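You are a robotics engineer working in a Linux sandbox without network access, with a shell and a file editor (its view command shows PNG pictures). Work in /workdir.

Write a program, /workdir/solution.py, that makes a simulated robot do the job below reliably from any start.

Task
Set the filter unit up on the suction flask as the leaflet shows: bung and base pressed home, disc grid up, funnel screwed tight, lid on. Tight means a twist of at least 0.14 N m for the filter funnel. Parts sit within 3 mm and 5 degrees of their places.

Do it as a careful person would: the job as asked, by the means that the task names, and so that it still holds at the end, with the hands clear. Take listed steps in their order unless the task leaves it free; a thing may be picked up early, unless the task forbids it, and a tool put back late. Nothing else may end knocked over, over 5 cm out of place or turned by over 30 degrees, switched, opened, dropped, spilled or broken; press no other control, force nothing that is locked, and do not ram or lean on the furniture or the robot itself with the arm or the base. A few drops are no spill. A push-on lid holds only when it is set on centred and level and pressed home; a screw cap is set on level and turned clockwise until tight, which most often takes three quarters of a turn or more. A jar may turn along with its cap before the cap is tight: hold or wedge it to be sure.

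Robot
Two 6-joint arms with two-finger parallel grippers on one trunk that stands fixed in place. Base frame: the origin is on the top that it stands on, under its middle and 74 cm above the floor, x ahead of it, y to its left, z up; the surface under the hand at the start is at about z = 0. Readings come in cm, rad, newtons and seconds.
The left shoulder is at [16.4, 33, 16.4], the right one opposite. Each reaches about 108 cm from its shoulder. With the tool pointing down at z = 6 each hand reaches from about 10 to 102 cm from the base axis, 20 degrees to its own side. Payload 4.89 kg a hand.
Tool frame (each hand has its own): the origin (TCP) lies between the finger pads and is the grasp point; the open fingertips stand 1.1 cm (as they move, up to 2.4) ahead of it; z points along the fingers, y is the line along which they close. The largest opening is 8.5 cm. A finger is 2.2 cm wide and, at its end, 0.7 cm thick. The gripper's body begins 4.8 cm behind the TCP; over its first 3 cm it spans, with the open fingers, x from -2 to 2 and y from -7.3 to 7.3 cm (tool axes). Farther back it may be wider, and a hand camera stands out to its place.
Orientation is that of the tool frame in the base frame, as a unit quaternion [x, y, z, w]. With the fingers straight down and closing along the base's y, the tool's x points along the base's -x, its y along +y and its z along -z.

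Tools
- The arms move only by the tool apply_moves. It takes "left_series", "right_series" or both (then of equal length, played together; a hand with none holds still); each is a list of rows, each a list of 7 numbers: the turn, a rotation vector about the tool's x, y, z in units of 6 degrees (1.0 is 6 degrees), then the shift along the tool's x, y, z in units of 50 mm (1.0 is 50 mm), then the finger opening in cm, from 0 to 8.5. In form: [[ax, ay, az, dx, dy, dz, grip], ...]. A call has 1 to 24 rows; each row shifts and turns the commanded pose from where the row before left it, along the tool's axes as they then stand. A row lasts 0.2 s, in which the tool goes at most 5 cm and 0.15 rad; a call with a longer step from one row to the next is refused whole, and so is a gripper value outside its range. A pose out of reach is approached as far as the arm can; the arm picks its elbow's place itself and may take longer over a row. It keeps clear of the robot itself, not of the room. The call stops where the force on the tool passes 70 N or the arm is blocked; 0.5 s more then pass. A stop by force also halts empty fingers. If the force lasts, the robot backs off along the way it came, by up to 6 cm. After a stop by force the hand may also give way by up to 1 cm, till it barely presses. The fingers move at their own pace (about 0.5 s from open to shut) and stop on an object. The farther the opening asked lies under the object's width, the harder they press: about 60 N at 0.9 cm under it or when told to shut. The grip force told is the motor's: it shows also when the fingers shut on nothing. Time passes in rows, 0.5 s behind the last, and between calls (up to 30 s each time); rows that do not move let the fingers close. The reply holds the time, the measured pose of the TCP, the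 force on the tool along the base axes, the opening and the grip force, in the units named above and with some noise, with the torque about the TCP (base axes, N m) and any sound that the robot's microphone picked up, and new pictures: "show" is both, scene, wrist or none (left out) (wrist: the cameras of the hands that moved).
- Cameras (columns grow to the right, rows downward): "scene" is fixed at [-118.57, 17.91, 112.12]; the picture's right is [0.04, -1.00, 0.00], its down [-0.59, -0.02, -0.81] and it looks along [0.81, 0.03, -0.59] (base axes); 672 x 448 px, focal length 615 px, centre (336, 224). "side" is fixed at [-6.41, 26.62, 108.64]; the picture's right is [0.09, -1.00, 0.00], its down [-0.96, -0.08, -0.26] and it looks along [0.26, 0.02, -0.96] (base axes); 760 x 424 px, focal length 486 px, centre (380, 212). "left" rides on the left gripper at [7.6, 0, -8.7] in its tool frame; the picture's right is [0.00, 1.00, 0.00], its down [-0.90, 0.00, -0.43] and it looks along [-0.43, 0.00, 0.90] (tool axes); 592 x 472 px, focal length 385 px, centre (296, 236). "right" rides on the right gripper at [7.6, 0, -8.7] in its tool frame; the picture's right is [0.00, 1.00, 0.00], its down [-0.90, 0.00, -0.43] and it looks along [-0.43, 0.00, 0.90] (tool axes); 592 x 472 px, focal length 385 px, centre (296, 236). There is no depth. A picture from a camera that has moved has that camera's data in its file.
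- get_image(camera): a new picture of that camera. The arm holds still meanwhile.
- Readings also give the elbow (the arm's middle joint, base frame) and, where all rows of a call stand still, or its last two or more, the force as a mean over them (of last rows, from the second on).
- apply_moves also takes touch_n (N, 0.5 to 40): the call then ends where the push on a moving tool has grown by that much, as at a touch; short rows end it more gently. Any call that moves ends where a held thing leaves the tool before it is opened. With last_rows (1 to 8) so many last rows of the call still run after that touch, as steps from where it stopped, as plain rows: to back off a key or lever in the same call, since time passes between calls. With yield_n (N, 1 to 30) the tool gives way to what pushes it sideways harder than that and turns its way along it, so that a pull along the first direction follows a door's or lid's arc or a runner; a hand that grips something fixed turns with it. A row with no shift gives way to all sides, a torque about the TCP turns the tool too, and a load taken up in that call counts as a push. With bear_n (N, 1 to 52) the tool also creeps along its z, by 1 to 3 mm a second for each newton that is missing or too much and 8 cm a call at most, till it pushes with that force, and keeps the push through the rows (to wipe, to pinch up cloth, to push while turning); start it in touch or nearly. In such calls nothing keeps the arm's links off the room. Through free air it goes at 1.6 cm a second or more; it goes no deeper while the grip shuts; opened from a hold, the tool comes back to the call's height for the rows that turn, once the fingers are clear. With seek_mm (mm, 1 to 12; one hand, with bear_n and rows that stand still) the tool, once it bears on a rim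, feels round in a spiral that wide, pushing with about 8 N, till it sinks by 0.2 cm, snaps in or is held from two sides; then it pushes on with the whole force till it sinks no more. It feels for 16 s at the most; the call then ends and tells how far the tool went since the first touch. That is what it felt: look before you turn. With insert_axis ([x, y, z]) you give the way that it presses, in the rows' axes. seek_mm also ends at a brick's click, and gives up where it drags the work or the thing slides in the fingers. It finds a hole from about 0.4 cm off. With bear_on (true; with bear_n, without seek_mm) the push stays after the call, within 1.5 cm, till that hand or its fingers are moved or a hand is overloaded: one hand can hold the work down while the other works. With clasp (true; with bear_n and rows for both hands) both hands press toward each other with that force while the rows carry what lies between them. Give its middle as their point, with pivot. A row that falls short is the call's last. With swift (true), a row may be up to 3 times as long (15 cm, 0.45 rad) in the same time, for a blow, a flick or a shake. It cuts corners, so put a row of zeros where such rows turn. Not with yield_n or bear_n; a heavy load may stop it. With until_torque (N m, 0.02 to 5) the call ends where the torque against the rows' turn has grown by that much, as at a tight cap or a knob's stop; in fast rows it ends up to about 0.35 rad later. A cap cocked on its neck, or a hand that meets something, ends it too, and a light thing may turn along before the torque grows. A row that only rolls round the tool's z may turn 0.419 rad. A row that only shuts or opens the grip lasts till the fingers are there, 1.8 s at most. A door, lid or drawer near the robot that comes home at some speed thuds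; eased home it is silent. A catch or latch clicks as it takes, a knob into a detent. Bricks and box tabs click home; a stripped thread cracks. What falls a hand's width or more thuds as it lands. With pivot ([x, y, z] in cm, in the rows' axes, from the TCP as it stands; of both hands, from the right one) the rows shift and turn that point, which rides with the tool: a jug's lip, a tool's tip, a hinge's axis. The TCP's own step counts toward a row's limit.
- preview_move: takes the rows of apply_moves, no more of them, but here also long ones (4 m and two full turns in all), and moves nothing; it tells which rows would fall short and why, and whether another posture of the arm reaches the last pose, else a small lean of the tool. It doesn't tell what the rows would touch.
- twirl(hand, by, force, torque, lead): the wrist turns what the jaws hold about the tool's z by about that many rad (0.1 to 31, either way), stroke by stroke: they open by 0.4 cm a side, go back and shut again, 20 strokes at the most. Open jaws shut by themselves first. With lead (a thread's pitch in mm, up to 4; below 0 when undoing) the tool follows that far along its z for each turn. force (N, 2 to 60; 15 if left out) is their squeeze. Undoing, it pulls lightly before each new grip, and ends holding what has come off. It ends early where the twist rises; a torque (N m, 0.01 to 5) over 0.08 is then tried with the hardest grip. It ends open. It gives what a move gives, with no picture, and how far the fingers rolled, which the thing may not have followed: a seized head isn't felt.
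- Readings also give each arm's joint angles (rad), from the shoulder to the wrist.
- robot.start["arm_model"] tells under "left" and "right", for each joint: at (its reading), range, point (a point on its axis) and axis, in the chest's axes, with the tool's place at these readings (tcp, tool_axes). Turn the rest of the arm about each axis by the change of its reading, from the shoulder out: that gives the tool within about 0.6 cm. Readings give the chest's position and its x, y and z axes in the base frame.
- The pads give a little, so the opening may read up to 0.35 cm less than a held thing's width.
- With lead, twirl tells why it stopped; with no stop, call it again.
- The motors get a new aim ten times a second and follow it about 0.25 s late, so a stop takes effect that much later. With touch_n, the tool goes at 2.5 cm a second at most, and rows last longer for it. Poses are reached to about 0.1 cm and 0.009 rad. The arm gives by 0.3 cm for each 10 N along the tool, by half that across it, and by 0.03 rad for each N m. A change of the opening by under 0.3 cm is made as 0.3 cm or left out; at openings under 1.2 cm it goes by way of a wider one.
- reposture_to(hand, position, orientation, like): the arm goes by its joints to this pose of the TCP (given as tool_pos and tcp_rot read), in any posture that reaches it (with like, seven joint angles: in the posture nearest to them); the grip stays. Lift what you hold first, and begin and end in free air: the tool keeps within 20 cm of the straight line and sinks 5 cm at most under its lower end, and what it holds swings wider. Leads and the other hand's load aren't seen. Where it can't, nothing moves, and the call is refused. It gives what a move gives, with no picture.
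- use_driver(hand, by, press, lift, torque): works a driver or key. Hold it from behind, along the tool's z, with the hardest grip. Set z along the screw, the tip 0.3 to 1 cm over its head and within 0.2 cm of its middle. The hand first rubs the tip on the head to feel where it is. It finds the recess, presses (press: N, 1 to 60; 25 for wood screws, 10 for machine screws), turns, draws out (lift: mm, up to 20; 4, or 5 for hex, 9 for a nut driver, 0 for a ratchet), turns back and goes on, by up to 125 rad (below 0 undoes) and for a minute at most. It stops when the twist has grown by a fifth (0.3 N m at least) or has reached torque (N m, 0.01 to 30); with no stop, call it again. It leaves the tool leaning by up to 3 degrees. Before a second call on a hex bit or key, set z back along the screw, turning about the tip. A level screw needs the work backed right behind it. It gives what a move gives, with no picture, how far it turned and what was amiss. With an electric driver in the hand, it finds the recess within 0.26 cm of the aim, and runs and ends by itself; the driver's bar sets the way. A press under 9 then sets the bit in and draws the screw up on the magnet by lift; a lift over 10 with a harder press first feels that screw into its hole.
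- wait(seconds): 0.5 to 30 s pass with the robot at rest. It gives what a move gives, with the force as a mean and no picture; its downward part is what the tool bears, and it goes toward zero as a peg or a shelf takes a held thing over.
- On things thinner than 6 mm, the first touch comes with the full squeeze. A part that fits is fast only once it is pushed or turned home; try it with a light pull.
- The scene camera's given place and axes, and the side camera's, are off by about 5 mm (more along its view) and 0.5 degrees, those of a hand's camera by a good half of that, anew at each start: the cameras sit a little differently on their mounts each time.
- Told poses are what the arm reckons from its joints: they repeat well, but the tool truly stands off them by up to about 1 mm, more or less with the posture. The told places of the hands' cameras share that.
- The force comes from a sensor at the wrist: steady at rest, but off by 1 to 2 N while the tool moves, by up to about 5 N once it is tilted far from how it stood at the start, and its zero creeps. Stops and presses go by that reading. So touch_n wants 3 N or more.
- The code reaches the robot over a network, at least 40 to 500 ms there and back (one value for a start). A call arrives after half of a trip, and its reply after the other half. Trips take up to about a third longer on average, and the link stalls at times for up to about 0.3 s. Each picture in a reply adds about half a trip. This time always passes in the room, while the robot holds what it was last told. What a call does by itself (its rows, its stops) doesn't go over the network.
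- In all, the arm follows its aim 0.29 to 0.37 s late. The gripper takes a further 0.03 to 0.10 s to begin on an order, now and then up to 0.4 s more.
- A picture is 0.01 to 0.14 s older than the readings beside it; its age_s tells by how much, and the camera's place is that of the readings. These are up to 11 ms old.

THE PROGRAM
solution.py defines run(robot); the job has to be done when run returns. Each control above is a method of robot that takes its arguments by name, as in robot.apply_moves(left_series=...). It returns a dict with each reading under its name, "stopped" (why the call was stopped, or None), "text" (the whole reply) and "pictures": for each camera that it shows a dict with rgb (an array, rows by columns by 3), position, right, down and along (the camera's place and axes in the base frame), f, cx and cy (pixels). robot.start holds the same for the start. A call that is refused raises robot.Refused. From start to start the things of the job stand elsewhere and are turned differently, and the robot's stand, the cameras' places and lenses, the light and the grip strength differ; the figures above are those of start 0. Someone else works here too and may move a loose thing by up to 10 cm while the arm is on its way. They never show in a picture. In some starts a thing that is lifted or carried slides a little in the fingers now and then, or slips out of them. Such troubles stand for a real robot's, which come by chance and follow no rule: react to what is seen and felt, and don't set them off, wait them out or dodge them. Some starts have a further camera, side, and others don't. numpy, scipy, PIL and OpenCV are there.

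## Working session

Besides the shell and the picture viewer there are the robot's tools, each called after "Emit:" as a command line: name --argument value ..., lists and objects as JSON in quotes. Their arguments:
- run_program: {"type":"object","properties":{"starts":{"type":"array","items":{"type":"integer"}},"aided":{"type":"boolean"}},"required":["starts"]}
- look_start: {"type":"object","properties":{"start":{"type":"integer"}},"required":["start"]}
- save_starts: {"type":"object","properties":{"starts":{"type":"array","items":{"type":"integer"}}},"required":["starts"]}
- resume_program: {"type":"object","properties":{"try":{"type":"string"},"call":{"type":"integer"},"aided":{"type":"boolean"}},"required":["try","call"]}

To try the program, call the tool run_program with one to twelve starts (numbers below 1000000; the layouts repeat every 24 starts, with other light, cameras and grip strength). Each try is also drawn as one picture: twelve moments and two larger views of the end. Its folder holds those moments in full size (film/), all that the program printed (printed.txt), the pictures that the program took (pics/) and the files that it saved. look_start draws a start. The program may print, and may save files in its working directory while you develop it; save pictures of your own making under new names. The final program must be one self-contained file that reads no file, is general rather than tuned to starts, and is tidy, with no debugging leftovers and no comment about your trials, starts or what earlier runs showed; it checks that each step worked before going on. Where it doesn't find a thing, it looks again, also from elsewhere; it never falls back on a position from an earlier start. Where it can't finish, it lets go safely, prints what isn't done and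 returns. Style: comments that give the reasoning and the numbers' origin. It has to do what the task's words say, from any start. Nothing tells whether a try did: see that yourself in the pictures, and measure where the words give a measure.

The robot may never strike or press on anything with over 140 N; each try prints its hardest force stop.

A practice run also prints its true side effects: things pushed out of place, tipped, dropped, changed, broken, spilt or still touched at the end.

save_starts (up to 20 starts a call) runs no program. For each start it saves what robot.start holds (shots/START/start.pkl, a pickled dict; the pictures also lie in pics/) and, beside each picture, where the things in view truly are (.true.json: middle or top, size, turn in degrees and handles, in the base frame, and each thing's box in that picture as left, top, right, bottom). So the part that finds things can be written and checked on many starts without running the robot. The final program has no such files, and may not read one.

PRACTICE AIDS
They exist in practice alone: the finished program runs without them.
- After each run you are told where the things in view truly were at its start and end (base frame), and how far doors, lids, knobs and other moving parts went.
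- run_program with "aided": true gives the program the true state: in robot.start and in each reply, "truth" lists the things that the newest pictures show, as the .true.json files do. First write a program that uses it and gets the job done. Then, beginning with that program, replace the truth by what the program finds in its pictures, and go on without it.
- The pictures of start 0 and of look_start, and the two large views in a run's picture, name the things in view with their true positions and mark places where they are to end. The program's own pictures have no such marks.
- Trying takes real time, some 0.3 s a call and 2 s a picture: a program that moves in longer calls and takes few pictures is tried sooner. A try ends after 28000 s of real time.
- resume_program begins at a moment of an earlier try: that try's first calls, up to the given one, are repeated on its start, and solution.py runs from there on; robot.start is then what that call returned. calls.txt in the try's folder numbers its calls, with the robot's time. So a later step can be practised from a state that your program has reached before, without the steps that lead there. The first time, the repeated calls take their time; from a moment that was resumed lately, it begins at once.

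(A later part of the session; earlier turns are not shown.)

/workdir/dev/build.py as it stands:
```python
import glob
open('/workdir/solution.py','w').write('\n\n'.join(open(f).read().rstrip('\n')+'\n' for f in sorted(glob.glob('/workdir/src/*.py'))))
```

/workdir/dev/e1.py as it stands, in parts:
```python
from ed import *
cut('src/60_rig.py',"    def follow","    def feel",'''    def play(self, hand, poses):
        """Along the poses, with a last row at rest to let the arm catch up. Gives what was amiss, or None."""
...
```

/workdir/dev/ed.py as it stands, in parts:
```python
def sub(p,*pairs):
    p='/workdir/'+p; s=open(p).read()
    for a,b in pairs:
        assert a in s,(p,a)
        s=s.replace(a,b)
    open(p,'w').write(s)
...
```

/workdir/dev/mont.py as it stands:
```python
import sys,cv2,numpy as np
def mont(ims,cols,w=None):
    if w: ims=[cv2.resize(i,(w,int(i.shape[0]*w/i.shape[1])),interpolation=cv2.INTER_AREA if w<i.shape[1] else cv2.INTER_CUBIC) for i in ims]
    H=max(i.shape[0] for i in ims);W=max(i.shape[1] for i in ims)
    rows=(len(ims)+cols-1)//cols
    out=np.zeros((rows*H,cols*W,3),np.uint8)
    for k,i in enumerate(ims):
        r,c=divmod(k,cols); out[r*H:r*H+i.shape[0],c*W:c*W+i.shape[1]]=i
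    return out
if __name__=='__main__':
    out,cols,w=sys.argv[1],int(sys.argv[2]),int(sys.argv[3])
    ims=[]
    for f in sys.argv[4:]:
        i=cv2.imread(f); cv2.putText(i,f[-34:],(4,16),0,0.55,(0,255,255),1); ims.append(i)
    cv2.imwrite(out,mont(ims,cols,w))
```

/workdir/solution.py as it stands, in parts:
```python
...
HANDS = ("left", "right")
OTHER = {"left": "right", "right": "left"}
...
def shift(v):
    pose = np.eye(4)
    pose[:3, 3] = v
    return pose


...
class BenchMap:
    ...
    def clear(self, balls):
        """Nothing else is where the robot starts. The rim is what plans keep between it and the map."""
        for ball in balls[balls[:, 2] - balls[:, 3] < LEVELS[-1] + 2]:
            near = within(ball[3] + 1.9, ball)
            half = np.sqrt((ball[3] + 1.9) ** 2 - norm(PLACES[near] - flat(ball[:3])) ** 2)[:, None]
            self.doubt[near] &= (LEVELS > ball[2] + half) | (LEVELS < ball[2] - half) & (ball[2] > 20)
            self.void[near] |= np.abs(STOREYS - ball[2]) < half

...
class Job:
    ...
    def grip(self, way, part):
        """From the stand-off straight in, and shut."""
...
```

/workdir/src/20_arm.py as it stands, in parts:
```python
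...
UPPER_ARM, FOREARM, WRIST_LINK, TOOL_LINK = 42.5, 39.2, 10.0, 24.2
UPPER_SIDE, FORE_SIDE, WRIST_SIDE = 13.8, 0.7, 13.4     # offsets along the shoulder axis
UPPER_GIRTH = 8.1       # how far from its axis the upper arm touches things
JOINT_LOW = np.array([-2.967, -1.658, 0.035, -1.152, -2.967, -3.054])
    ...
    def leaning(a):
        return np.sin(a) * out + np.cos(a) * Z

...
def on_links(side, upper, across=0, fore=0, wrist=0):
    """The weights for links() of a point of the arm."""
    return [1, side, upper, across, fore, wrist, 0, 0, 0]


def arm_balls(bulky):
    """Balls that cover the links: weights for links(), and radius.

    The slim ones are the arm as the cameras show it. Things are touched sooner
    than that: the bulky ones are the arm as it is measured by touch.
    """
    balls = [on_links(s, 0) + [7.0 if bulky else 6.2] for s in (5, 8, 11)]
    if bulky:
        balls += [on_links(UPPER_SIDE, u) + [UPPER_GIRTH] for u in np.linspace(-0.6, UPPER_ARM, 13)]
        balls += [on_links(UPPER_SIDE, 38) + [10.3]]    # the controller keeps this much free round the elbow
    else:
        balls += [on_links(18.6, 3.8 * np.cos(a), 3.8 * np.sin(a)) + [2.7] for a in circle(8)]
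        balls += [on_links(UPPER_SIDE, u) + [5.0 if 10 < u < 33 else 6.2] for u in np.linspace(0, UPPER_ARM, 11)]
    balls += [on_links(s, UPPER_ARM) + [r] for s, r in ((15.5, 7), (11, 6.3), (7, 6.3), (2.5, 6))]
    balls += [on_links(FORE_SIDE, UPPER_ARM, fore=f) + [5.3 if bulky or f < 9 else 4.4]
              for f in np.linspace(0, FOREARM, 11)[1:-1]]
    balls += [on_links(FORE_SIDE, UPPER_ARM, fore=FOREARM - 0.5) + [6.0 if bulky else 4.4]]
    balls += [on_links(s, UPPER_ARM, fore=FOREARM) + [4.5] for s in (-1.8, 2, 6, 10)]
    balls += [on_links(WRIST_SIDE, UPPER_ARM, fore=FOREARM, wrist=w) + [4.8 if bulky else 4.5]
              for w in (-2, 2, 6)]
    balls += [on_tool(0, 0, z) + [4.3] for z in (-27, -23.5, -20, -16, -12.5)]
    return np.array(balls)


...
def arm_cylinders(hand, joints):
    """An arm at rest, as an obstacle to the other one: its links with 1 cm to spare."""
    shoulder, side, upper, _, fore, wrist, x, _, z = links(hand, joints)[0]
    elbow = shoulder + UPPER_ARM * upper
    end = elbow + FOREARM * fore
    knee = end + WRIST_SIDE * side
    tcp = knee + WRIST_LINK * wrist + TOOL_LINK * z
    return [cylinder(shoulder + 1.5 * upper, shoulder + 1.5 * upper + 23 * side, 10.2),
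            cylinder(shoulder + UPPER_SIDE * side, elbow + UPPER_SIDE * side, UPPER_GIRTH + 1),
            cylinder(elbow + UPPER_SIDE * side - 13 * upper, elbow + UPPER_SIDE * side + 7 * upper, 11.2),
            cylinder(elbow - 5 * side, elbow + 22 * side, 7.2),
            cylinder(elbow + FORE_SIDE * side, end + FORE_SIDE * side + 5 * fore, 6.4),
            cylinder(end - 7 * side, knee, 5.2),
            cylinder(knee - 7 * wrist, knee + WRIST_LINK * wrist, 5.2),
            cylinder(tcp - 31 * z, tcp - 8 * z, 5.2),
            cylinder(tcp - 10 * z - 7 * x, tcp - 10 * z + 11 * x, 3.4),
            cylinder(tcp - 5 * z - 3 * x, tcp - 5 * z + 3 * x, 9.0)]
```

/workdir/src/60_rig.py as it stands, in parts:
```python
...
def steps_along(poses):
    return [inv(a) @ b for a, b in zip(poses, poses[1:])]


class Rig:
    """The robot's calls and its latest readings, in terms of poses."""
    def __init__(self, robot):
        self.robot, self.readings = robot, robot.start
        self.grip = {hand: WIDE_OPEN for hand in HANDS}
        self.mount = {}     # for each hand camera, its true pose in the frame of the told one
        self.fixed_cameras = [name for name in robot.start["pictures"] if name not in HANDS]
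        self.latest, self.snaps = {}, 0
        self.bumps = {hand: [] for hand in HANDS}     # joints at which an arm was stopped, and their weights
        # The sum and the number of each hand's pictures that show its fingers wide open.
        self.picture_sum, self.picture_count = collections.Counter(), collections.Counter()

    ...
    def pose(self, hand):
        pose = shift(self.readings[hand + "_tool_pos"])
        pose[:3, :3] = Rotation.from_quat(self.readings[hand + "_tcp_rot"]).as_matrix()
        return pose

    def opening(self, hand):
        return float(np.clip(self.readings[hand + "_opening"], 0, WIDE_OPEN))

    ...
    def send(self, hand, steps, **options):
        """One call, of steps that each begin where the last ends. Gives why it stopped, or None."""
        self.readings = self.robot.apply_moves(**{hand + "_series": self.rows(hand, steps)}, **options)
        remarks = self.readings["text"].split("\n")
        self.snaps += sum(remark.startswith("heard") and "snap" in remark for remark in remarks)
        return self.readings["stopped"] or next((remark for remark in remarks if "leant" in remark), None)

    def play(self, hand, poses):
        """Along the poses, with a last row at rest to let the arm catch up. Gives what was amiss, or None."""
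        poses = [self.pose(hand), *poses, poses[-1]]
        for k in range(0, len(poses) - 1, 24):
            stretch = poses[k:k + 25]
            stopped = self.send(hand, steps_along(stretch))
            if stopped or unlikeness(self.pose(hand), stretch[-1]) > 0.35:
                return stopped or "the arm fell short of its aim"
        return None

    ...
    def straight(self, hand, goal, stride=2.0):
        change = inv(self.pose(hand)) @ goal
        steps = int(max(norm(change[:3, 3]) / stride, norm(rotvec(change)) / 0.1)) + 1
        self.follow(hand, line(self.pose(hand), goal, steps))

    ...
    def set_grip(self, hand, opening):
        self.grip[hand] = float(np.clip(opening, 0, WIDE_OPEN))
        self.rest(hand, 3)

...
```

Emit:
resume_program --try "084_start3012" --call 232

```text
start 3012: the program ran to its end; ended at 505 s after 13 calls; force stops 0; side effects: wj disc is still touched; picture: runs/086_start3012/film.png
truly, at the start (base frame, cm): suction flask middle [30.4, -20.1, 5.5], turned -45.0 degrees; filter disc middle [25.3, -12.5, 0.5], turned 162.0 degrees; funnel lid middle [28.6, -35.9, 1.3], turned -135.0 degrees; silicone bung middle [33.6, -57.5, 1.4], turned 0.0 degrees; filter base middle [14.7, -16.8, 2.8], turned 51.0 degrees; filter funnel middle [17.5, -28.7, 2.8], turned -24.0 degrees; filter leaflet middle [53.9, -12.6, 13.3], turned -28.0 degrees; green oxygen sensor middle [54.2, -55.6, 4.3], turned -45.0 degrees; blue acidity sensor middle [56.7, -58.1, 4.3], turned -45.0 degrees; yellow turbidity sensor middle [59.3, -60.7, 4.3], turned -45.0 degrees
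truly, at the end (base frame, cm): suction flask middle [30.4, -20.0, 5.5], turned -46.0 degrees; filter disc middle [20.9, 8.1, 1.3], turned -48.0 degrees; funnel lid middle [28.6, -35.9, 1.3], turned -135.0 degrees; silicone bung middle [30.2, -19.8, 11.1], turned 74.0 degrees; filter base middle [30.2, -19.8, 11.7], turned -53.0 degrees; filter funnel middle [17.5, -28.7, 2.8], turned -24.0 degrees; stem holder middle [9.5, -9.5, 1.8], turned -45.0 degrees; filter leaflet middle [53.9, -12.6, 13.3], turned -28.0 degrees
 0.0, 2.307, 2.761, 1.068, 1.847] [-0.1, 0.0, -0.2] ["right joints allow a turn about the tool's z of: [1.222, -4.887]", 'the right forearm leant on something, up to 7 N', 'hardest press of base, trunk or arm so far: 35 N']
[21.25, 7.53, 2.92] [0.768, 0.319, 0.0, 2.307, 2.761, 1.068, 1.847] [-0.3, 0.1, -0.2] ["right joints allow a turn about the tool's z of: [1.222, -4.887]", 'hardest press of base, trunk or arm so far: 35 N']
[21.24, 7.55, 3.14] [0.768, 0.314, 0.0, 2.307, 2.756, 1.068, 1.847] [-0.7, 0.3, -0.3] ["right joints allow a turn about the tool's z of: [1.222, -4.887]", 'hardest press of base, trunk or arm so far: 35 N']
[21.24, 7.55, 3.14] [0.768, 0.314, 0.0, 2.307, 2.756, 1.068, 1.847] [-0.7, 0.0, -0.3] ["right joints allow a turn about the tool's z of: [1.222, -4.887]", 'hardest press of base, trunk or arm so far: 35 N']
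[21.23, 7.53, 3.32] [0.768, 0.309, 0.0, 2.306, 2.749, 1.068, 1.847] [-0.7, 0.0, -0.4] ["right joints allow a turn about the tool's z of: [1.222, -4.887]", 'hardest press of base, trunk or arm so far: 35 N']
[21.23, 7.53, 3.31] [0.768, 0.309, 0.0, 2.306, 2.749, 1.068, 1.847] [-0.4, -0.1, -0.4] ["right joints allow a turn about the tool's z of: [1.222, -4.887]", 'hardest press of base, trunk or arm so far: 35 N']
[21.25, 7.55, 3.4] [0.768, 0.307, 0.0, 2.306, 2.745, 1.068, 1.847] [-0.9, 0.0, -0.7] ["right joints allow a turn about the tool's z of: [1.222, -4.887]", 'hardest press of base, trunk or arm so far: 35 N']
[21.25, 7.55, 3.39] [0.768, 0.307, 0.0, 2.306, 2.745, 1.068, 1.847] [-0.6, 0.2, -0.7] ["right joints allow a turn about the tool's z of: [1.222, -4.887]", 'hardest press of base, trunk or arm so far: 35 N']
[21.25, 7.54, 3.6] [0.768, 0.302, 0.0, 2.304, 2.74, 1.068, 1.847] [-0.4, 0.0, -0.6] ["right joints allow a turn about the tool's z of: [1.222, -4.887]", 'hardest press of base, trunk or arm so far: 35 N']
[21.25, 7.54, 3.59] [0.768, 0.302, 0.0, 2.304, 2.74, 1.068, 1.847] [-0.4, 0.0, -0.5] ["right joints allow a turn about the tool's z of: [1.222, -4.887]", 'hardest press of base, trunk or arm so far: 35 N']
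[21.25, 7.53, 3.68] [0.768, 0.298, 0.0, 2.304, 2.737, 1.068, 1.847] [-0.6, -0.2, -0.4] ["right joints allow a turn about the tool's z of: [1.222, -4.887]", 'hardest press of base, trunk or arm so far: 35 N']
[21.25, 7.53, 3.67] [0.768, 0.298, 0.0, 2.304, 2.737, 1.068, 1.847] [-0.4, -0.1, -0.7] ["right joints allow a turn about the tool's z of: [1.222, -4.887]", 'hardest press of base, trunk or arm so far: 35 N']
```

```bash
cd /workdir; cp v/solution_083.py solution.py; cat src/52_parts.py src/56_holds.py
```

```text
# ---------------------------------------------------------------------------
# The parts, as measured in close-up pictures. Each stands as it is assembled,
# with its foot at height 0.
# ---------------------------------------------------------------------------

class Part:
    """A part of the unit.

    profile is its outside in (radius, height), and hollow goes on from there
    round the inside. rests are the tilts of its axis, in degrees, at which it
    can lie on the bench: one for each side of its convex hull.
    """

    def __init__(self, name, colour, profile, hollow, rims, rests, opaque=None):
        self.name, self.colour, self.rests = name, colour, rests
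        self.profile = np.array(profile, float)
        self.radius, self.height = self.profile.max(0)
        self.walls = [(a, b) for a, b in zip(profile, profile[1:]) if b[1] - a[1] > 0.25]
        self.solid = Solid(rims, self.walls, [profile + hollow] if opaque is None else opaque)
        self.bulk = Solid([], [], [profile + [(0, self.height), (0, 0)]])    # for what it hides
        # For keeping clear of it, a big cone is cut into slices.
        cuts = [np.linspace(a, b, 2 + int(abs(a[0] - b[0]) * (b[1] - a[1]) / 6)) for a, b in self.walls]
        self.slices = [pair for points in cuts for pair in zip(points, points[1:])]

    def middle(self, pose):
        return apply(pose, self.height / 2 * Z)

    def resting(self, spot, tilt, yaw):
        """Its pose on the bench, with its middle over spot."""
        axis = np.sin(tilt) * heading(yaw) + np.cos(tilt) * Z
        lift = np.max(self.profile @ [np.sin(tilt), -np.cos(tilt)])
        return frame(flat(spot - self.height / 2 * axis) + lift * Z, axis)

    def cylinders(self, pose):
        return [cylinder(apply(pose, z0 * Z), apply(pose, z1 * Z), max(r0, r1))
                for (r0, z0), (r1, z1) in self.slices]


FLASK = Part("flask", None,
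             profile=[(4.35, 0), (4.35, 0.2), (4.35, 0.4), (4.35, 0.65), (2.05, 7.4), (2.02, 10.6),
                      (2.12, 10.6), (2.12, 11.0)],
             hollow=[], opaque=[], rests=[0],
             rims=[(4.32, 0.7), (2.12, 11.0), (1.7, 10.9)])
BARB_HEIGHT, BARB_REACH = 8.2, 4.9      # the flask's hose barb
BUNG = Part("bung", "blue",
            profile=[(1.48, 0), (1.76, 1.3), (2.1, 1.3), (2.1, 2.7)],
            hollow=[(0.66, 2.7), (0.48, 2.4), (0.48, 0)], rests=[0, 64.5, 90, 180],
            rims=[(2.1, 2.7), (0.66, 2.7), (2.1, 1.3), (1.48, 0)])
BASE = Part("base", "orange",
            profile=[(0.37, 0), (0.495, 0.1), (0.495, 4.8), (1.1, 4.8), (1.1, 5.4), (0.85, 5.4), (2.77, 6.0),
                     (2.77, 7.1), (2.45, 7.1), (2.45, 8.2)],
            hollow=[(2.2, 8.2), (2.12, 7.8), (0, 7.8), (0, 0)], rests=[90, 67.5, 105, 180],
            rims=[(2.45, 8.2), (2.2, 8.2), (2.76, 7.1), (2.77, 6.0), (1.1, 5.37), (1.08, 4.8), (0.37, 0)])
DISC = Part("disc", "white",
            profile=[(2.05, 0), (2.01, 0.9)], hollow=[(0, 0.9), (0, 0)], rests=[0, 90, 180],
            rims=[(1.99, 0.88), (2.04, 0)])
FUNNEL = Part("funnel", "orange",
              profile=[(2.88, 0), (2.88, 1.63), (2.41, 2.15), (2.75, 7.8)], hollow=[],
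              opaque=[[(2.59, 0), (2.88, 0), (2.88, 1.63), (2.41, 2.15), (1.8, 2.15), (2.5, 1.3)]],
              rests=[91, 0, 180],
              rims=[(2.74, 7.8), (2.88, 0), (2.59, 0), (2.89, 1.63), (2.43, 2.15),
                    (2.57, 4.46), (2.72, 6.7)])     # the last two are its graduation marks
LID = Part("lid", "white",
           profile=[(2.2, 0), (2.4, 0.6), (2.85, 0.6), (2.85, 0.95), (0.79, 1.0), (0.79, 2.5), (0.68, 2.6)],
           hollow=[(0, 2.6), (0, 0)], rests=[0, 142, 180],
           rims=[(2.85, 0.95), (2.84, 0.6), (0.68, 2.6), (2.2, 0)])
PARTS = [FLASK, BUNG, BASE, DISC, FUNNEL, LID]
# ---------------------------------------------------------------------------
# Where each part goes, and the ways to hold it.
# ---------------------------------------------------------------------------

TOUCH = 4.0     # N: just over what the force sensor is off by while the tool moves
# The part that takes it, and the heights of its foot over the bench: where it meets that part's
# rim, under which it has surely gone in, where it rests unpressed, and where it is home.
# slack is how far off the middle it still goes in, under a push of so many N: a taper guides bung and
# stem if they are pushed firmly, the others would only tilt. The order is the leaflet's.
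Seat = collections.namedtuple("Seat", "carrier rim entered loose home slack push")
SEATS = {BUNG: Seat(FLASK, 11.0, 10.3, 9.8, 9.7, 0.22, 10.0),
         BASE: Seat(BUNG, 12.4, 9.0, 7.7, 7.6, 0.2, 20.0),
         DISC: Seat(BASE, 15.8, 15.6, 15.4, 15.4, 0.09, TOUCH),
         FUNNEL: Seat(BASE, 15.8, 15.5, 15.2, 14.75, 0.11, TOUCH),
         LID: Seat(FUNNEL, 22.55, 22.25, 22.0, 22.0, 0.2, TOUCH)}
PLAY = 1.8      # by how much the fingers open wider than what they go round


class Hold:
    """A way to hold a part, the same from every side of its axis.

    The pads meet it at height, where it has that width, depth behind their
    tips. lean is the angle between the fingers and the part's downward axis,
    positive with the camera toward its foot. Where the part is low, a leaning
    pad meets it aside from its middle, so that its corner stays off the bench.
    cost tells how unhandy the hold is for setting the part on; None if unfit.
    """

    def __init__(self, width, height, depth=0.0, aside=0.0, lean=0.0, cost=None):
        self.width, self.cost = width, cost
        self.askew = False      # whether the part has since swung far round in the fingers
        self.contact = np.array([aside * np.sign(round(np.sin(2 * lean), 3)), 0, fingertip(width) - depth])
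        # The tool in the part's frame.
        self.tool = shift(height * Z) @ turn(lean * Y) @ frame(np.zeros(3), -Z, X) @ shift(-self.contact)

    def suits(self, part):
        """Whether the part stays off the palm, the knuckles and the camera."""
        balls = np.vstack([gripper_balls(self.width), CAMERA_BALLS])
        balls = balls[balls[:, 3] > 2]
        gaps = distance_to_cylinders(apply(self.tool, balls[:, :3]), part.cylinders(np.eye(4)))
        return np.all(gaps > balls[:, 3] + 0.3)


def holds_of(part):
    for degrees in range(-165, 181, 15):
        lean, steep = degrees * DEG, abs(degrees)
        # A long part's foot is seen best from a camera that leans toward it.
        long_cost = abs(degrees - 35) / 30 if steep <= 90 else None
        # A short one hides its seat from a camera that leans the other way.
        short_cost = max(degrees / 25, -degrees / 12) if steep <= 45 else None
        if part is FLASK and steep <= 90:
            yield Hold(4.2, 10.4, 1.0, 0.0, lean)
        if part is BUNG:
            yield Hold(4.2, 2.05, 0.8, 0.3, lean, short_cost) if steep < 120 else Hold(4.2, 1.6, 0.6, 0.6, lean)
        if part is BASE:
            yield Hold(5.5, 6.55, 1.3, 0.0, lean, long_cost)
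        if part is DISC:
            # The tips end 0.45 cm over its foot, for it sinks 0.4 cm into the base.
            yield Hold(4.1, 0.75 if steep <= 90 else 0.2, 0.3, 0.7, lean, 0 if steep == 0 else None)
        if part is FUNNEL:
            yield Hold(5.35, 6.0, 1.3, 0.0, lean, long_cost)
            yield Hold(5.76, 1.0, 1.2, 0.0, lean)
        if part is LID and steep <= 45:
            yield Hold(1.6, 2.1, 0.8, 0.5, lean, short_cost)
        if part is LID and steep > 45:
            yield Hold(5.7, 0.8, 0.6, 0.4, lean)


def makeshifts(part):
    """Holds by the very fingertips, just to get a part out of a corner."""
    places = {BUNG: [(4.2, 2.05)], BASE: [(5.5, 6.55), (1.0, 2.3), (1.0, 3.4)], DISC: [(4.1, 0.8)],
              FUNNEL: [(5.45, 7.0), (5.76, 0.8)], LID: [(1.6, 2.1)]}[part]
    holds = [Hold(width, height, 0.6, 0.7 * (part.height < 3), lean)
             for width, height in places for lean in circle(36) - 175 * DEG]
    # What has rolled up to something leaves no room for a finger on that side, but can be taken by its ends.
    if part in (BUNG, DISC, FUNNEL):
        for sense in (-1, 1):
            holds.append(Hold(part.height, 0.0, 1.3 - part.radius))
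            holds[-1].tool = shift(part.height / 2 * Z) @ turn(sense * np.pi / 2 * X) @ holds[-1].tool
    return [hold for hold in holds if hold.suits(part)]


HOLDS = {part: [hold for hold in holds_of(part) if hold.suits(part)] for part in PARTS}
# For screwing, the funnel is taken from above, as deep as the knuckles allow.
TWIST = Hold(5.4, FUNNEL.height, 2.6)
# For pushing, the tips skim the bench a little apart, so that a round thing stays before them.
RAKES = [Hold(1.5 - PLAY, 0.35, 0.0, 1.1, lean * DEG) for lean in (0, -12, 12, -28, 28, -50, 50)]
```

```bash
cd /workdir; cat runs/085_start3012/printed.txt | tail -5; head -c 700 runs/086_start3012/printed.txt; echo; ls runs | grep ^029; cat runs/029*/printed.txt | head -60; cat dev/ed.py; grep -l "hardest press" runs/07[0-9]*/log.txt | wc -l; grep -h -o "hardest press of base, trunk or arm so far: [0-9]* N" runs/07[0-9]*/log.txt | sort | uniq -c
```

```text
right_opening: 4.05
right_gripper_force: 29.7
right_joint angles: [0.768, 0.302, 0.0, 2.306, 2.745, 1.066, 1.85]
right_elbow: [14.62, -32.7, 57.01]
right joints allow a turn about the tool's z of: [1.222, -4.887]
[21.33, 7.71, 2.98] [0.768, 0.323, 0.0, 2.311, 2.782, 1.063, 1.847] [-0.8, -0.3, -0.4] ["right joints allow a turn about the tool's z of: [1.222, -4.887]", 'the right forearm leant on something, up to 35 N', 'hardest press of base, trunk or arm so far: 35 N', "stopped in row 15 (right hand): the force on the tool changed by as much as was asked; the commanded pose now lies on the row's line, as far along as the tool got"]
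[21.23, 7.52, 2.83] [0.768, 0.323, 0.0, 2.309, 2.766, 1.068, 1.847] [-0.5, 0.3, 0.0] ["right joints allow a turn about the tool's z of: [1.222, -4.887]", 'the right forearm leant on something, up to 20 N', 'hardest press of base, trunk or arm so far: 35 N']
[21.25, 7.53, 2.
029_start6
0.7 0 up 5.80 lag 0.18 True [-0.1  0.1  0. ] [0.97 1.33 0.2  3.1  1.57 0.7 ]
0.7 6 up 3.80 lag 0.19 True [-0.1  0.1  0. ] [0.97 1.03 0.8  3.4  1.57 0.7 ]
0.7 7.5 up 1.80 lag 0.56 True [0. 0. 0.] [0.97 1.   0.89 3.47 1.57 0.7 ]
0.7 9 up 0.20 lag 0.00 False [0. 0. 0.] [0.97 0.97 0.98 3.52 1.58 0.7 ]
-5 3 up 4.20 lag 0.12 True [0.  0.1 0. ] [1.04 1.14 0.6  3.31 1.57 0.7 ]
-7 3 up 1.00 lag -0.01 False [0.3 0.1 0. ] [1.06 1.17 0.64 3.37 1.57 0.69]
-8.5 3 up 0.20 lag 0.01 False [0. 0. 0.] [1.08 1.16 0.66 3.39 1.57 0.7 ]
-6.5 6 up 0.20 lag 0.02 False [0. 0. 0.] [1.06 1.06 0.84 3.46 1.57 0.7 ]
9.5 3 up 5.00 lag 0.10 True [0. 0. 0.] [0.86 1.12 0.62 3.31 1.57 0.7 ]
13.4 3 up 4.60 lag 0.55 True [0. 0. 0.] [0.81 1.1  0.66 3.34 1.57 0.7 ]
19 3 up 0.20 lag -0.07 False [0. 0. 0.] [0.74 1.1  0.79 3.45 1.56 0.69]
22 3 up 0.20 lag 0.02 False [0. 0. 0.] [0.7  1.07 0.84 3.47 1.56 0.69]
13.4 6 up 2.20 lag 0.02 False [ 0.2 -0.2  0. ] [0.81 1.02 0.87 3.46 1.58 0.7 ]
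7.5 3 up 3.40 lag 0.62 True [0.1 0.  0. ] [0.88 1.14 0.62 3.34 1.57 0.7 ]
6 3 up 4.60 lag 0.05 True [0. 0. 0.] [0.9  1.14 0.6  3.31 1.57 0.7 ]
def sub(p,*pairs):
    p='/workdir/'+p; s=open(p).read()
    for a,b in pairs:
        assert a in s,(p,a)
        s=s.replace(a,b)
    open(p,'w').write(s)
def cut(p,a,b,new):
    p='/workdir/'+p; s=open(p).read(); i=s.index(a); j=s.index(b,i) if b else len(s)
    open(p,'w').write(s[:i]+new+s[j:])
1
    165 hardest press of base, trunk or arm so far: 125 N
     12 hardest press of base, trunk or arm so far: 50 N
      4 hardest press of base, trunk or arm so far: 82 N
```

View /workdir/v/discs_083.png

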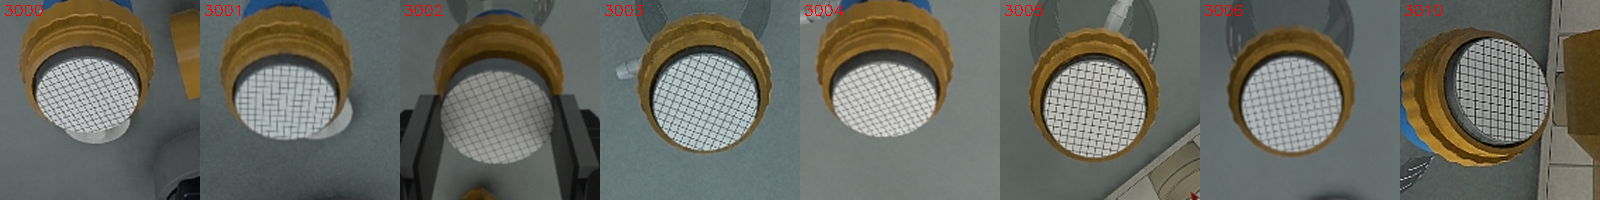

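```bash
cd /workdir; cat runs/029_start6/solution.py | head -50; ls dev | tr '\n' ' '; grep -l "hardest press" runs/0[5-9][0-9]*/log.txt; grep -h -o "the [a-z]* [a-z ]* leant on something" runs/0[5-9][0-9]*/log.txt | sort | uniq -c
```

```text
import sys; sys.path.insert(0,'/workdir/dev')
from harness import *
from scipy.optimize import least_squares
def run(robot):
    rig=Rig(robot); rig.grip['left']=3.4; h='left'
    rig.straight(h,shift(12*Z)@rig.pose(h))
    def where():
        T={t['name']:t for t in robot.get_image(camera='scene')['truth']}; t=T['filter funnel']; return np.array([*t['centre'][:2],22.55]),t['tilt']
    def q_for(F,s,f,up):
        # funnel centre lies at side s, f (level) beyond the forearm end; axis is up above the rim there
        def res(x):
            q=np.r_[x,0,1.57,0]; sh,side,upper,_,fore=links(h,q)[0][:5]; out=unit(flat(fore))
            p=sh+UPPER_ARM*upper+FOREARM*fore+s*side+f*fore/(fore@out)
            return p-F-up*Z
        x=least_squares(res,[1,1,.8]).x
        return np.r_[x,x[1]+x[2]+np.pi/2,1.57,.7]
    q=rig.joints(h).copy(); q[3]+=np.pi/2; rig.along(h,[rig.joints(h),q])
    for s,f in [(.7,0),(.7,6),(.7,7.5),(.7,9),(-5,3),(-7,3),(-8.5,3),(-6.5,6),(9.5,3),(13.4,3),(19,3),(22,3),(13.4,6),(7.5,3),(6,3)]:
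        F,tilt=where()
        if tilt>3: print('tipped'); break
        rig.along(h,[rig.joints(h),q_for(F,s,f,10)]); rig.along(h,[rig.joints(h),q_for(F,s,f,7)])
        for up in np.arange(6.6,0,-.4):
            goal=tool_poses(h,q_for(F,s,f,up))[0]; rig.straight(h,goal,.2)
            lag=rig.pose(h)[2,3]-goal[2,3]; lean='leant' in rig.readings['text']
            if lean or lag>.2: break
            if up<4.5 and norm(where()[0]-F)>.25: break
        print(s,f,'up %.2f lag %.2f'%(up,lag),lean,where()[0]-F,rig.joints(h))
        rig.along(h,[rig.joints(h),q_for(F,s,f,10)])
__pycache__ at.txt basic.py build.py ck.py crops.py e1.py ed.py exp.py harness.py kin.py lib.py lose_stack.py mont.py postures.py probe.py s_survey.py slips.py sm.sh stub.py t1.py t2.py t3.py t_3012.py t_a.py t_b.py t_ba.py t_ba2.py t_balls.py t_c.py t_disc.py t_drop.py t_f2.py t_far.py t_far2.py t_far3.py t_find.py t_grip.py t_h.py t_l.py t_l10.py t_map.py t_map2.py t_map3.py t_mc.py t_models.py t_mount.py t_p2.py t_p3.py t_plan.py t_pole.py t_pr.py t_pr2.py t_prev.py t_prof.py t_rec.py t_refine.py runs/071_start164/log.txt
     15 the right upper arm leant on something
```

```bash
cd /workdir/dev; cat > e2.py <<'E'
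from ed import *
sub('src/20_arm.py',
 ("UPPER_GIRTH = 8.1       # how far from its axis the upper arm touches things",
  "UPPER_GIRTH, FORE_GIRTH = 8.1, 6.0      # how far from their axes the two long links touch things"),
 ("""    balls += [on_links(FORE_SIDE, UPPER_ARM, fore=f) + [5.3 if bulky or f < 9 else 4.4]
              for f in np.linspace(0, FOREARM, 11)[1:-1]]
    balls += [on_links(FORE_SIDE, UPPER_ARM, fore=FOREARM - 0.5) + [6.0 if bulky else 4.4]]
""","""    balls += [on_links(FORE_SIDE, UPPER_ARM, fore=f) + [FORE_GIRTH if bulky else 5.3 if f < 9 else 4.4]
              for f in np.linspace(0, FOREARM + (0.8 if bulky else -0.5), 11)[1:]]
"""),
 ("end + FORE_SIDE * side + 5 * fore, 6.4)","end + FORE_SIDE * side + 7 * fore, FORE_GIRTH + 1)"))
sub('src/60_rig.py',
 ("""        # The sum and the number of each""","""        self.leaning = dict.fromkeys(HANDS)     # what an arm's last call told of its links touching something
        # The sum and the number of each"""),
 ("""        return self.readings["stopped"] or next((remark for remark in remarks if "leant" in remark), None)
""","""        self.leaning[hand] = next((remark for remark in remarks if "leant" in remark), None)
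        return self.readings["stopped"] or self.leaning[hand]
"""),
 ("""        for k in range(0, len(poses) - 1, 24):
            stretch""","""        # An arm that sets out in touch with something is told so once more as it gets clear.
        excused = min(2, len(poses) - 2) if self.leaning[hand] else 0
        if excused and self.send(hand, steps_along(poses[:excused + 1])) and self.readings["stopped"]:
            return self.readings["stopped"]
        for k in range(excused, len(poses) - 1, 24):
            stretch"""))
E
python3 e2.py; python3 t_3012.py | head -24; cd ..; cat dev/stub.py; cp dev/stub.py solution.py; cat dev/sm.sh; cat dev/t_disc.py
```

```text
[[-0.43  0.87 -0.25 21.2 ]
 [ 0.75  0.5   0.43  7.58]
 [ 0.5  -0.   -0.87  3.61]
 [ 0.    0.    0.    1.  ]]
0 [0.77 0.3  2.31 2.74 1.07 1.85]
   flask 30 [ 29.24 -18.58  22.54] 6.0 5.537187576293945
   bung 30 [ 29.24 -18.58  22.54] 6.0 4.137187957763672
   base 30 [ 29.24 -18.58  22.54] 6.0 0.737187385559082
   mast 45 [18.07  1.62  9.86] 2.1 7.560391807556153
   left 53 [17.81  5.07  6.25] 1.3 14.8461181640625
-0.8 [0.77 0.32 2.31 2.77 1.07 1.85]
   flask 30 [ 29.23 -18.59  21.73] 6.0 4.726753234863281
   bung 30 [ 29.23 -18.59  21.73] 6.0 3.326753616333008
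   base 30 [ 29.23 -18.59  21.73] 6.0 -0.07324695587158203
   mast 45 [18.07  1.62  9.06] 2.1 7.560390853881836
   left 53 [17.81  5.07  5.45] 1.3 15.16602439880371
-1.2 [0.77 0.34 2.31 2.78 1.07 1.85]
   flask 30 [ 29.22 -18.6   21.32] 6.0 4.32172966003418
   bung 30 [ 29.22 -18.6   21.32] 6.0 2.9217300415039062
   base 30 [ 29.22 -18.6   21.32] 6.0 -0.4782705307006836
   mast 45 [18.07  1.62  8.66] 2.1 7.560391807556153
   left 53 [17.81  5.07  5.05] 1.3 15.333514404296874
21 30 43
[[ 16.94 -30.46  53.01   6.  ]
import sys; sys.path.insert(0,'/workdir/dev')
import harness
def run(robot): harness.main(robot,setbacks=12)
#!/bin/bash
# summary of runs
cd /workdir/runs
for r in "$@"; do echo "== $r"; python3 - $r <<'P'
import sys,re
L=open(sys.argv[1]+'/log.txt').read().split('\n'); miss=0; o=[]; srch=False
for l in L:
    m=re.match(r'\[(\d+) (\d+)s\]\s+(.*)',l)
    if not m: continue
    n,t,x=m.groups()
    if x.startswith('MISS'): miss+=1
    elif x.startswith('PUT'): o.append(f'{x[4:6]}@'+x.split()[-1].rstrip(']')+(f'm{miss}' if miss else '')); miss=0
    elif x.startswith('grip '): o.append(x[9:].split(' c')[0].replace('right ','r').replace('left ','l'))
    elif x.startswith('SETBACK'): o.append('SLIP' if 'Slipped' in x else f'@{n} '+x[8:110].upper())
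    elif x.startswith('search'): o.append('S:'+x[7:9]); srch=True
    elif x.startswith('spot') and 'True' in x and (srch or int(n)>140): o.append(f'found{n} t'+re.search(r'tilt (\d+)',x)[1]+'/'+(re.search(r' t(\d+) z',x) or '??')[1]); srch=False
    elif x.startswith('lose'): o.append('lose:'+x[5:7])
    elif x.startswith('CHECK'): o.append(f'@{n}')
    elif 'until_torque' in x: o.append('T' if 'torque grew' in x else 't')
    if 'heard' in x and 'thud' not in x: o.append(re.search(r"heard: ([^']*)",x)[1])
    if 'leant' in x or 'passed its' in x: o.append(f'@{n} !!'+x[x.rfind(', \'') if 'passed' in x else x.rfind('[\''):][:70])
print(' '.join(o))
P
done
# for each run: the hand picture that shows the seated disc best
import sys,glob,json,cv2,numpy as np
from mont import mont
ims=[]
for a in sys.argv[1:]:
    run,x,y=a.split(','); p=np.array([float(x),float(y),16.3]); best=(-1,None)
    for f in sorted(glob.glob(f'/workdir/runs/*_start{run}/pics/*.json'))[-40:]:
        if not f.endswith(('left.json','right.json')): continue
        c=json.load(open(f)); d=p-c['position']; z=d@c['along']
        if not 8<z<35: continue
        u,v=int(c['cx']+c['f']*(d@c['right'])/z),int(c['cy']+c['f']*(d@c['down'])/z); r=int(c['f']*4/z)
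        im=cv2.imread(f[:-4]+'png')
        if not(r<u<592-r and r<v<472-r): continue
        im=cv2.resize(im[v-r:v+r,u-r:u+r],(200,200),interpolation=cv2.INTER_CUBIC); m=im[70:130,70:130]
        h=cv2.cvtColor(im,cv2.COLOR_BGR2HSV); orange=((h[...,0]<30)&(h[...,1]>100)).mean()
        s=np.median(np.abs(cv2.Laplacian(m.min(2).astype(np.float32),-1,ksize=5)))*(orange>.05)
        if s>best[0]: best=s,im
    cv2.putText(best[1],run,(3,15),0,.5,(0,0,255)); ims.append(best[1])
cv2.imwrite('/workdir/v/discs.png',mont(ims,8))
```

```bash
cd /workdir/dev; cat > e2.py <<'E'
from ed import *
sub('src/60_rig.py',
 ("""next((remark for remark in remarks if "leant" in remark), None)""",
  """next((remark for remark in remarks if "leant" in remark and OTHER[hand] not in remark), None)"""))
E
python3 e2.py; cat > probe.py <<'E'
import sys; sys.path.insert(0,'/workdir/dev')
from harness import *
def run(robot):
    rig=Rig(robot); h='right'; rig.grip['left']=rig.opening('left')
    rig.set_grip(h,5.9); print(rig.leaning)
    rig.straight(h,rig.pose(h)@shift(-6*Z),1.0); print(rig.leaning,rig.pose(h)[:3,3])
E
cp probe.py ../solution.py; awk 'length>120' ../src/*.py
```

```text
        self.leaning[hand] = next((remark for remark in remarks if "leant" in remark and OTHER[hand] not in remark), None)
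```

Emit:
resume_program --try "084_start3012" --call 232

```text
start 3012: the program ran to its end; ended at 493 s after 3 calls; force stops 0; side effects: none; picture: runs/087_start3012/film.png
truly, at the start (base frame, cm): suction flask middle [30.4, -20.1, 5.5], turned -45.0 degrees; filter disc middle [25.3, -12.5, 0.5], turned 162.0 degrees; funnel lid middle [28.6, -35.9, 1.3], turned -135.0 degrees; silicone bung middle [33.6, -57.5, 1.4], turned 0.0 degrees; filter base middle [14.7, -16.8, 2.8], turned 51.0 degrees; filter funnel middle [17.5, -28.7, 2.8], turned -24.0 degrees; filter leaflet middle [53.9, -12.6, 13.3], turned -28.0 degrees; green oxygen sensor middle [54.2, -55.6, 4.3], turned -45.0 degrees; blue acidity sensor middle [56.7, -58.1, 4.3], turned -45.0 degrees; yellow turbidity sensor middle [59.3, -60.7, 4.3], turned -45.0 degrees
truly, at the end (base frame, cm): suction flask middle [30.4, -20.0, 5.5], turned -45.0 degrees; filter disc middle [21.1, 8.1, 0.5], turned -48.0 degrees; funnel lid middle [28.6, -35.9, 1.3], turned -135.0 degrees; silicone bung middle [30.2, -19.9, 11.1], turned 75.0 degrees; filter base middle [30.2, -19.9, 11.7], turned -53.0 degrees; filter funnel middle [17.5, -28.7, 2.8], turned -24.0 degrees; stem holder middle [9.5, -9.5, 1.8], turned -45.0 degrees; filter leaflet middle [53.9, -12.6, 13.3], turned -28.0 degrees
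{'left': None, 'right': 'the right forearm leant on something, up to 20 N'}
{'left': None, 'right': None} [22.71  4.95  7.98]
```

```bash
cd /workdir; python3 dev/build.py
```

```text
(no output)
```

```bash
cd /workdir/dev; cat > e2.py <<'E'
from ed import *
sub('src/60_rig.py',
 ("""        self.leaning[hand] = next((remark for remark in remarks if "leant" in remark and OTHER[hand] not in remark), None)""",
  """        leans = (remark for remark in remarks if "leant" in remark and OTHER[hand] not in remark)
        self.leaning[hand] = next(leans, None)"""))
E
python3 e2.py; cd ..; python3 dev/build.py; awk 'length>120' solution.py; cp solution.py v/solution_088.py; df -h /workdir | tail -1
```

```text
/dev/vda        252G   53G   30G  65% /
```

Emit:
run_program --starts '[3012,3016,3017,3018,3019,3020,3021,3022]'

```text
start 3012: the program ran to its end; ended at 828 s after 388 calls; force stops 0; side effects: none; picture: runs/088_start3012/film.png
truly, at the start (base frame, cm): suction flask middle [30.4, -20.1, 5.5], turned -45.0 degrees; filter disc middle [25.3, -12.5, 0.5], turned 162.0 degrees; funnel lid middle [28.6, -35.9, 1.3], turned -135.0 degrees; silicone bung middle [33.6, -57.5, 1.4], turned 0.0 degrees; filter base middle [14.7, -16.8, 2.8], turned 51.0 degrees; filter funnel middle [17.5, -28.7, 2.8], turned -24.0 degrees; filter leaflet middle [53.9, -12.6, 13.3], turned -28.0 degrees; green oxygen sensor middle [54.2, -55.6, 4.3], turned -45.0 degrees; blue acidity sensor middle [56.7, -58.1, 4.3], turned -45.0 degrees; yellow turbidity sensor middle [59.3, -60.7, 4.3], turned -45.0 degrees
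truly, at the end (base frame, cm): suction flask middle [30.6, -20.0, 5.5], turned -75.0 degrees; filter disc middle [30.6, -19.8, 15.9], turned 153.0 degrees; funnel lid middle [30.5, -19.7, 23.3], turned 16.0 degrees; silicone bung middle [30.6, -19.7, 11.1], turned 39.0 degrees; filter base middle [30.6, -19.7, 11.7], turned -92.0 degrees; filter funnel middle [30.6, -19.7, 18.7], turned 131.0 degrees
The filter unit is set up.

start 3016: the program ran to its end; ended at 665 s after 325 calls; force stops 0; side effects: none; picture: runs/088_start3016/film.png
truly, at the start (base frame, cm): suction flask middle [54.8, 21.5, 5.5], turned -94.0 degrees; filter disc middle [38.4, 36.9, 0.5], turned 116.0 degrees; funnel lid middle [72.1, 25.6, 1.3], turned 118.0 degrees; silicone bung middle [47.1, 40.0, 1.4], turned 21.0 degrees; filter base middle [40.2, 46.5, 2.8], turned -74.0 degrees; filter funnel middle [63.9, 36.0, 2.8], turned -41.0 degrees; filter leaflet middle [37.5, 71.9, 13.3], turned 54.0 degrees; green oxygen sensor middle [83.8, 68.3, 4.3], turned 45.0 degrees; blue acidity sensor middle [86.4, 70.9, 4.3], turned 45.0 degrees
truly, at the end (base frame, cm): suction flask middle [55.0, 21.2, 5.5], turned -124.0 degrees; filter disc middle [55.1, 21.4, 15.9], turned 45.0 degrees; funnel lid middle [55.0, 21.3, 23.3], turned 117.0 degrees; silicone bung middle [55.1, 21.4, 11.1], turned -45.0 degrees; filter base middle [55.1, 21.4, 11.7], turned -156.0 degrees; filter funnel middle [55.1, 21.4, 18.7], turned 76.0 degrees
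The filter unit is set up.

start 3017: the program ran to its end; ended at 759 s after 355 calls; force stops 0; side effects: none; picture: runs/088_start3017/film.png
truly, at the start (base frame, cm): suction flask middle [19.5, -26.9, 5.5], turned 23.0 degrees; filter disc middle [35.4, -41.2, 0.5], turned 131.0 degrees; funnel lid middle [41.3, -18.6, 1.3], turned -93.0 degrees; silicone bung middle [27.3, -50.0, 1.4], turned 68.0 degrees; filter base middle [28.7, -13.9, 2.8], turned 5.0 degrees; filter funnel middle [50.0, -40.2, 2.8], turned -124.0 degrees; filter leaflet middle [47.0, 1.6, 13.3], turned -40.0 degrees; stem holder middle [13.1, -13.1, 1.8], turned -45.0 degrees
truly, at the end (base frame, cm): suction flask middle [19.4, -27.5, 5.5], turned -8.0 degrees; filter disc middle [19.1, -27.4, 15.9], turned -65.0 degrees; funnel lid middle [19.1, -27.5, 23.3], turned -93.0 degrees; silicone bung middle [19.2, -27.4, 11.1], turned 61.0 degrees; filter base middle [19.2, -27.4, 11.7], turned 59.0 degrees; filter funnel middle [19.2, -27.4, 18.7], turned -139.0 degrees
The filter unit is set up.

start 3018: the program ran to its end; ended at 578 s after 300 calls; force stops 0; side effects: none; picture: runs/088_start3018/film.png
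truly, at the start (base frame, cm): suction flask middle [32.0, -31.2, 5.5], turned -74.0 degrees; filter disc middle [36.7, -16.3, 0.5], turned 21.0 degrees; funnel lid middle [14.7, -21.8, 1.3], turned -13.0 degrees; silicone bung middle [26.2, -49.8, 1.4], turned -50.0 degrees; filter base middle [24.0, -8.1, 2.8], turned -175.0 degrees; filter funnel middle [49.6, -34.3, 2.8], turned -102.0 degrees; green oxygen sensor middle [54.2, -55.6, 4.3], turned -45.0 degrees; blue acidity sensor middle [56.7, -58.1, 4.3], turned -45.0 degrees; yellow turbidity sensor middle [59.3, -60.7, 4.3], turned -45.0 degrees; filter leaflet middle [52.3, -5.1, 13.3], turned -50.0 degrees; red conductivity sensor middle [61.8, -63.2, 4.3], turned -45.0 degrees; wiper shaft middle [64.4, -65.7, 5.5], turned -45.0 degrees; sensor holder middle [60.8, -62.2, 2.5], turned -45.0 degrees; wiper brush middle [67.7, -69.0, 4.0], turned -45.0 degrees
truly, at the end (base frame, cm): suction flask middle [32.3, -30.9, 5.5], turned -90.0 degrees; filter disc middle [32.3, -30.7, 15.9], turned -20.0 degrees; funnel lid middle [32.2, -30.6, 23.3], turned 17.0 degrees; silicone bung middle [32.3, -30.7, 11.1], turned 142.0 degrees; filter base middle [32.3, -30.7, 11.7], turned 49.0 degrees; filter funnel middle [32.3, -30.7, 18.7], turned 94.0 degrees
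The filter unit is set up.

start 3019: the program ran to its end; ended at 722 s after 302 calls; force stops 1, the hardest at 77 N; side effects: none; picture: runs/088_start3019/film.png
truly, at the start (base frame, cm): suction flask middle [51.6, -51.1, 5.5], turned -179.0 degrees; filter disc middle [71.7, -34.5, 0.5], turned -79.0 degrees; funnel lid middle [25.5, -22.8, 1.3], turned 61.0 degrees; silicone bung middle [45.3, -12.6, 1.4], turned 11.0 degrees; filter base middle [62.4, -29.9, 2.8], turned 179.0 degrees; filter funnel middle [40.8, -34.8, 2.8], turned 165.0 degrees; filter leaflet middle [32.9, -61.4, 13.3], turned 133.0 degrees; green oxygen sensor middle [23.6, -8.1, 4.3], turned 135.0 degrees; blue acidity sensor middle [21.1, -5.5, 4.3], turned 135.0 degrees; yellow turbidity sensor middle [18.5, -3.0, 4.3], turned 135.0 degrees; red conductivity sensor middle [16.0, -0.4, 4.3], turned 135.0 degrees; stem holder middle [68.2, -54.1, 1.8], turned 135.0 degrees; wiper shaft middle [13.4, 2.1, 5.5], turned 135.0 degrees; sensor holder middle [17.0, -1.4, 2.5], turned 135.0 degrees; wiper brush middle [10.1, 5.4, 4.0], turned 135.0 degrees
truly, at the end (base frame, cm): suction flask middle [52.1, -51.4, 5.5], turned 171.0 degrees; filter disc middle [52.3, -51.5, 15.9], turned -85.0 degrees; funnel lid middle [52.4, -51.4, 23.3], turned 166.0 degrees; silicone bung middle [52.3, -51.5, 11.1], turned -169.0 degrees; filter base middle [52.3, -51.5, 11.7], turned 2.0 degrees; filter funnel middle [52.3, -51.5, 18.7], turned -153.0 degrees
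The filter unit is set up.

start 3020: the program ran to its end; ended at 587 s after 286 calls; force stops 0; side effects: none; picture: runs/088_start3020/film.png
truly, at the start (base frame, cm): suction flask middle [62.6, 25.6, 5.5], turned 54.0 degrees; filter disc middle [60.0, 37.8, 0.5], turned -69.0 degrees; funnel lid middle [75.8, 52.9, 1.3], turned -11.0 degrees; silicone bung middle [76.4, 39.5, 1.4], turned 77.0 degrees; filter base middle [42.7, 36.9, 2.8], turned -86.0 degrees; filter funnel middle [49.4, 44.2, 2.8], turned 139.0 degrees; filter leaflet middle [32.3, 62.7, 13.3], turned 42.0 degrees; stem holder middle [37.8, 23.7, 1.8], turned 45.0 degrees
truly, at the end (base frame, cm): suction flask middle [62.6, 25.6, 5.5], turned 39.0 degrees; funnel lid middle [62.4, 25.5, 23.3], turned -41.0 degrees; silicone bung middle [62.4, 25.5, 11.1], turned 41.0 degrees; filter base middle [62.4, 25.5, 11.7], turned 65.0 degrees; filter funnel middle [62.4, 25.5, 18.7], turned -108.0 degrees
The filter unit is set up.

start 3021: the program ran to its end; ended at 1101 s after 509 calls; force stops 0; side effects: none; picture: runs/088_start3021/film.png
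truly, at the start (base frame, cm): suction flask middle [35.0, -23.3, 5.5], turned 4.0 degrees; filter disc middle [24.4, -31.3, 0.5], turned 134.0 degrees; funnel lid middle [37.9, -37.4, 1.3], turned -33.0 degrees; silicone bung middle [28.6, -14.8, 1.4], turned 51.0 degrees; filter base middle [17.1, -35.4, 2.8], turned 140.0 degrees; filter funnel middle [40.9, -53.6, 2.8], turned 100.0 degrees; filter leaflet middle [48.3, -0.8, 13.3], turned -41.0 degrees
truly, at the end (base frame, cm): suction flask middle [35.0, -23.7, 5.5], turned -20.0 degrees; filter disc middle [34.8, -23.6, 15.9], turned -81.0 degrees; funnel lid middle [34.7, -23.7, 23.3], turned -3.0 degrees; silicone bung middle [34.7, -23.6, 11.1], turned 7.0 degrees; filter base middle [34.7, -23.6, 11.7], turned 126.0 degrees; filter funnel middle [34.7, -23.6, 18.7], turned -48.0 degrees
Trouble with the base: it slipped out of the fingers.
Trouble with the base: it slipped out of the fingers.
Trouble with the disc: it slipped out of the fingers.
Trouble with the disc: no hand can take it where it lies.
Trouble with the disc: it slipped out of the fingers.
The filter unit is set up.

start 3022: the program ran to its end; ended at 598 s after 310 calls; force stops 0; side effects: none; picture: runs/088_start3022/film.png
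truly, at the start (base frame, cm): suction flask middle [32.5, -29.6, 5.5], turned -165.0 degrees; filter disc middle [14.0, -29.6, 0.5], turned 80.0 degrees; funnel lid middle [29.0, -48.0, 1.3], turned 23.0 degrees; silicone bung middle [14.0, -19.1, 1.4], turned 126.0 degrees; filter base middle [26.6, -6.2, 2.8], turned 160.0 degrees; filter funnel middle [49.3, -35.0, 2.8], turned -140.0 degrees; filter leaflet middle [50.1, -2.2, 13.3], turned -55.0 degrees; green oxygen sensor middle [54.2, -55.6, 4.3], turned -45.0 degrees; blue acidity sensor middle [56.7, -58.1, 4.3], turned -45.0 degrees; yellow turbidity sensor middle [59.3, -60.7, 4.3], turned -45.0 degrees; red conductivity sensor middle [61.8, -63.2, 4.3], turned -45.0 degrees
truly, at the end (base frame, cm): suction flask middle [33.2, -29.4, 5.5], turned -175.0 degrees; filter disc middle [33.4, -29.3, 15.9], turned 89.0 degrees; funnel lid middle [33.3, -29.3, 23.3], turned -173.0 degrees; silicone bung middle [33.4, -29.3, 11.1], turned 110.0 degrees; filter base middle [33.4, -29.3, 11.7], turned 54.0 degrees; filter funnel middle [33.4, -29.3, 18.7], turned -126.0 degrees
The filter unit is set up.
```

```bash
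cd /workdir; cd dev; python3 t_disc.py 3012,30.3,-19.8 3016,54.9,21.5 3017,19.2,-27.2 3018,32.1,-30.8 3019,52.0,-51.3 3020,62.4,25.5 3021,34.8,-23.5 3022,33,-29.4
```

```text
(no output)
```

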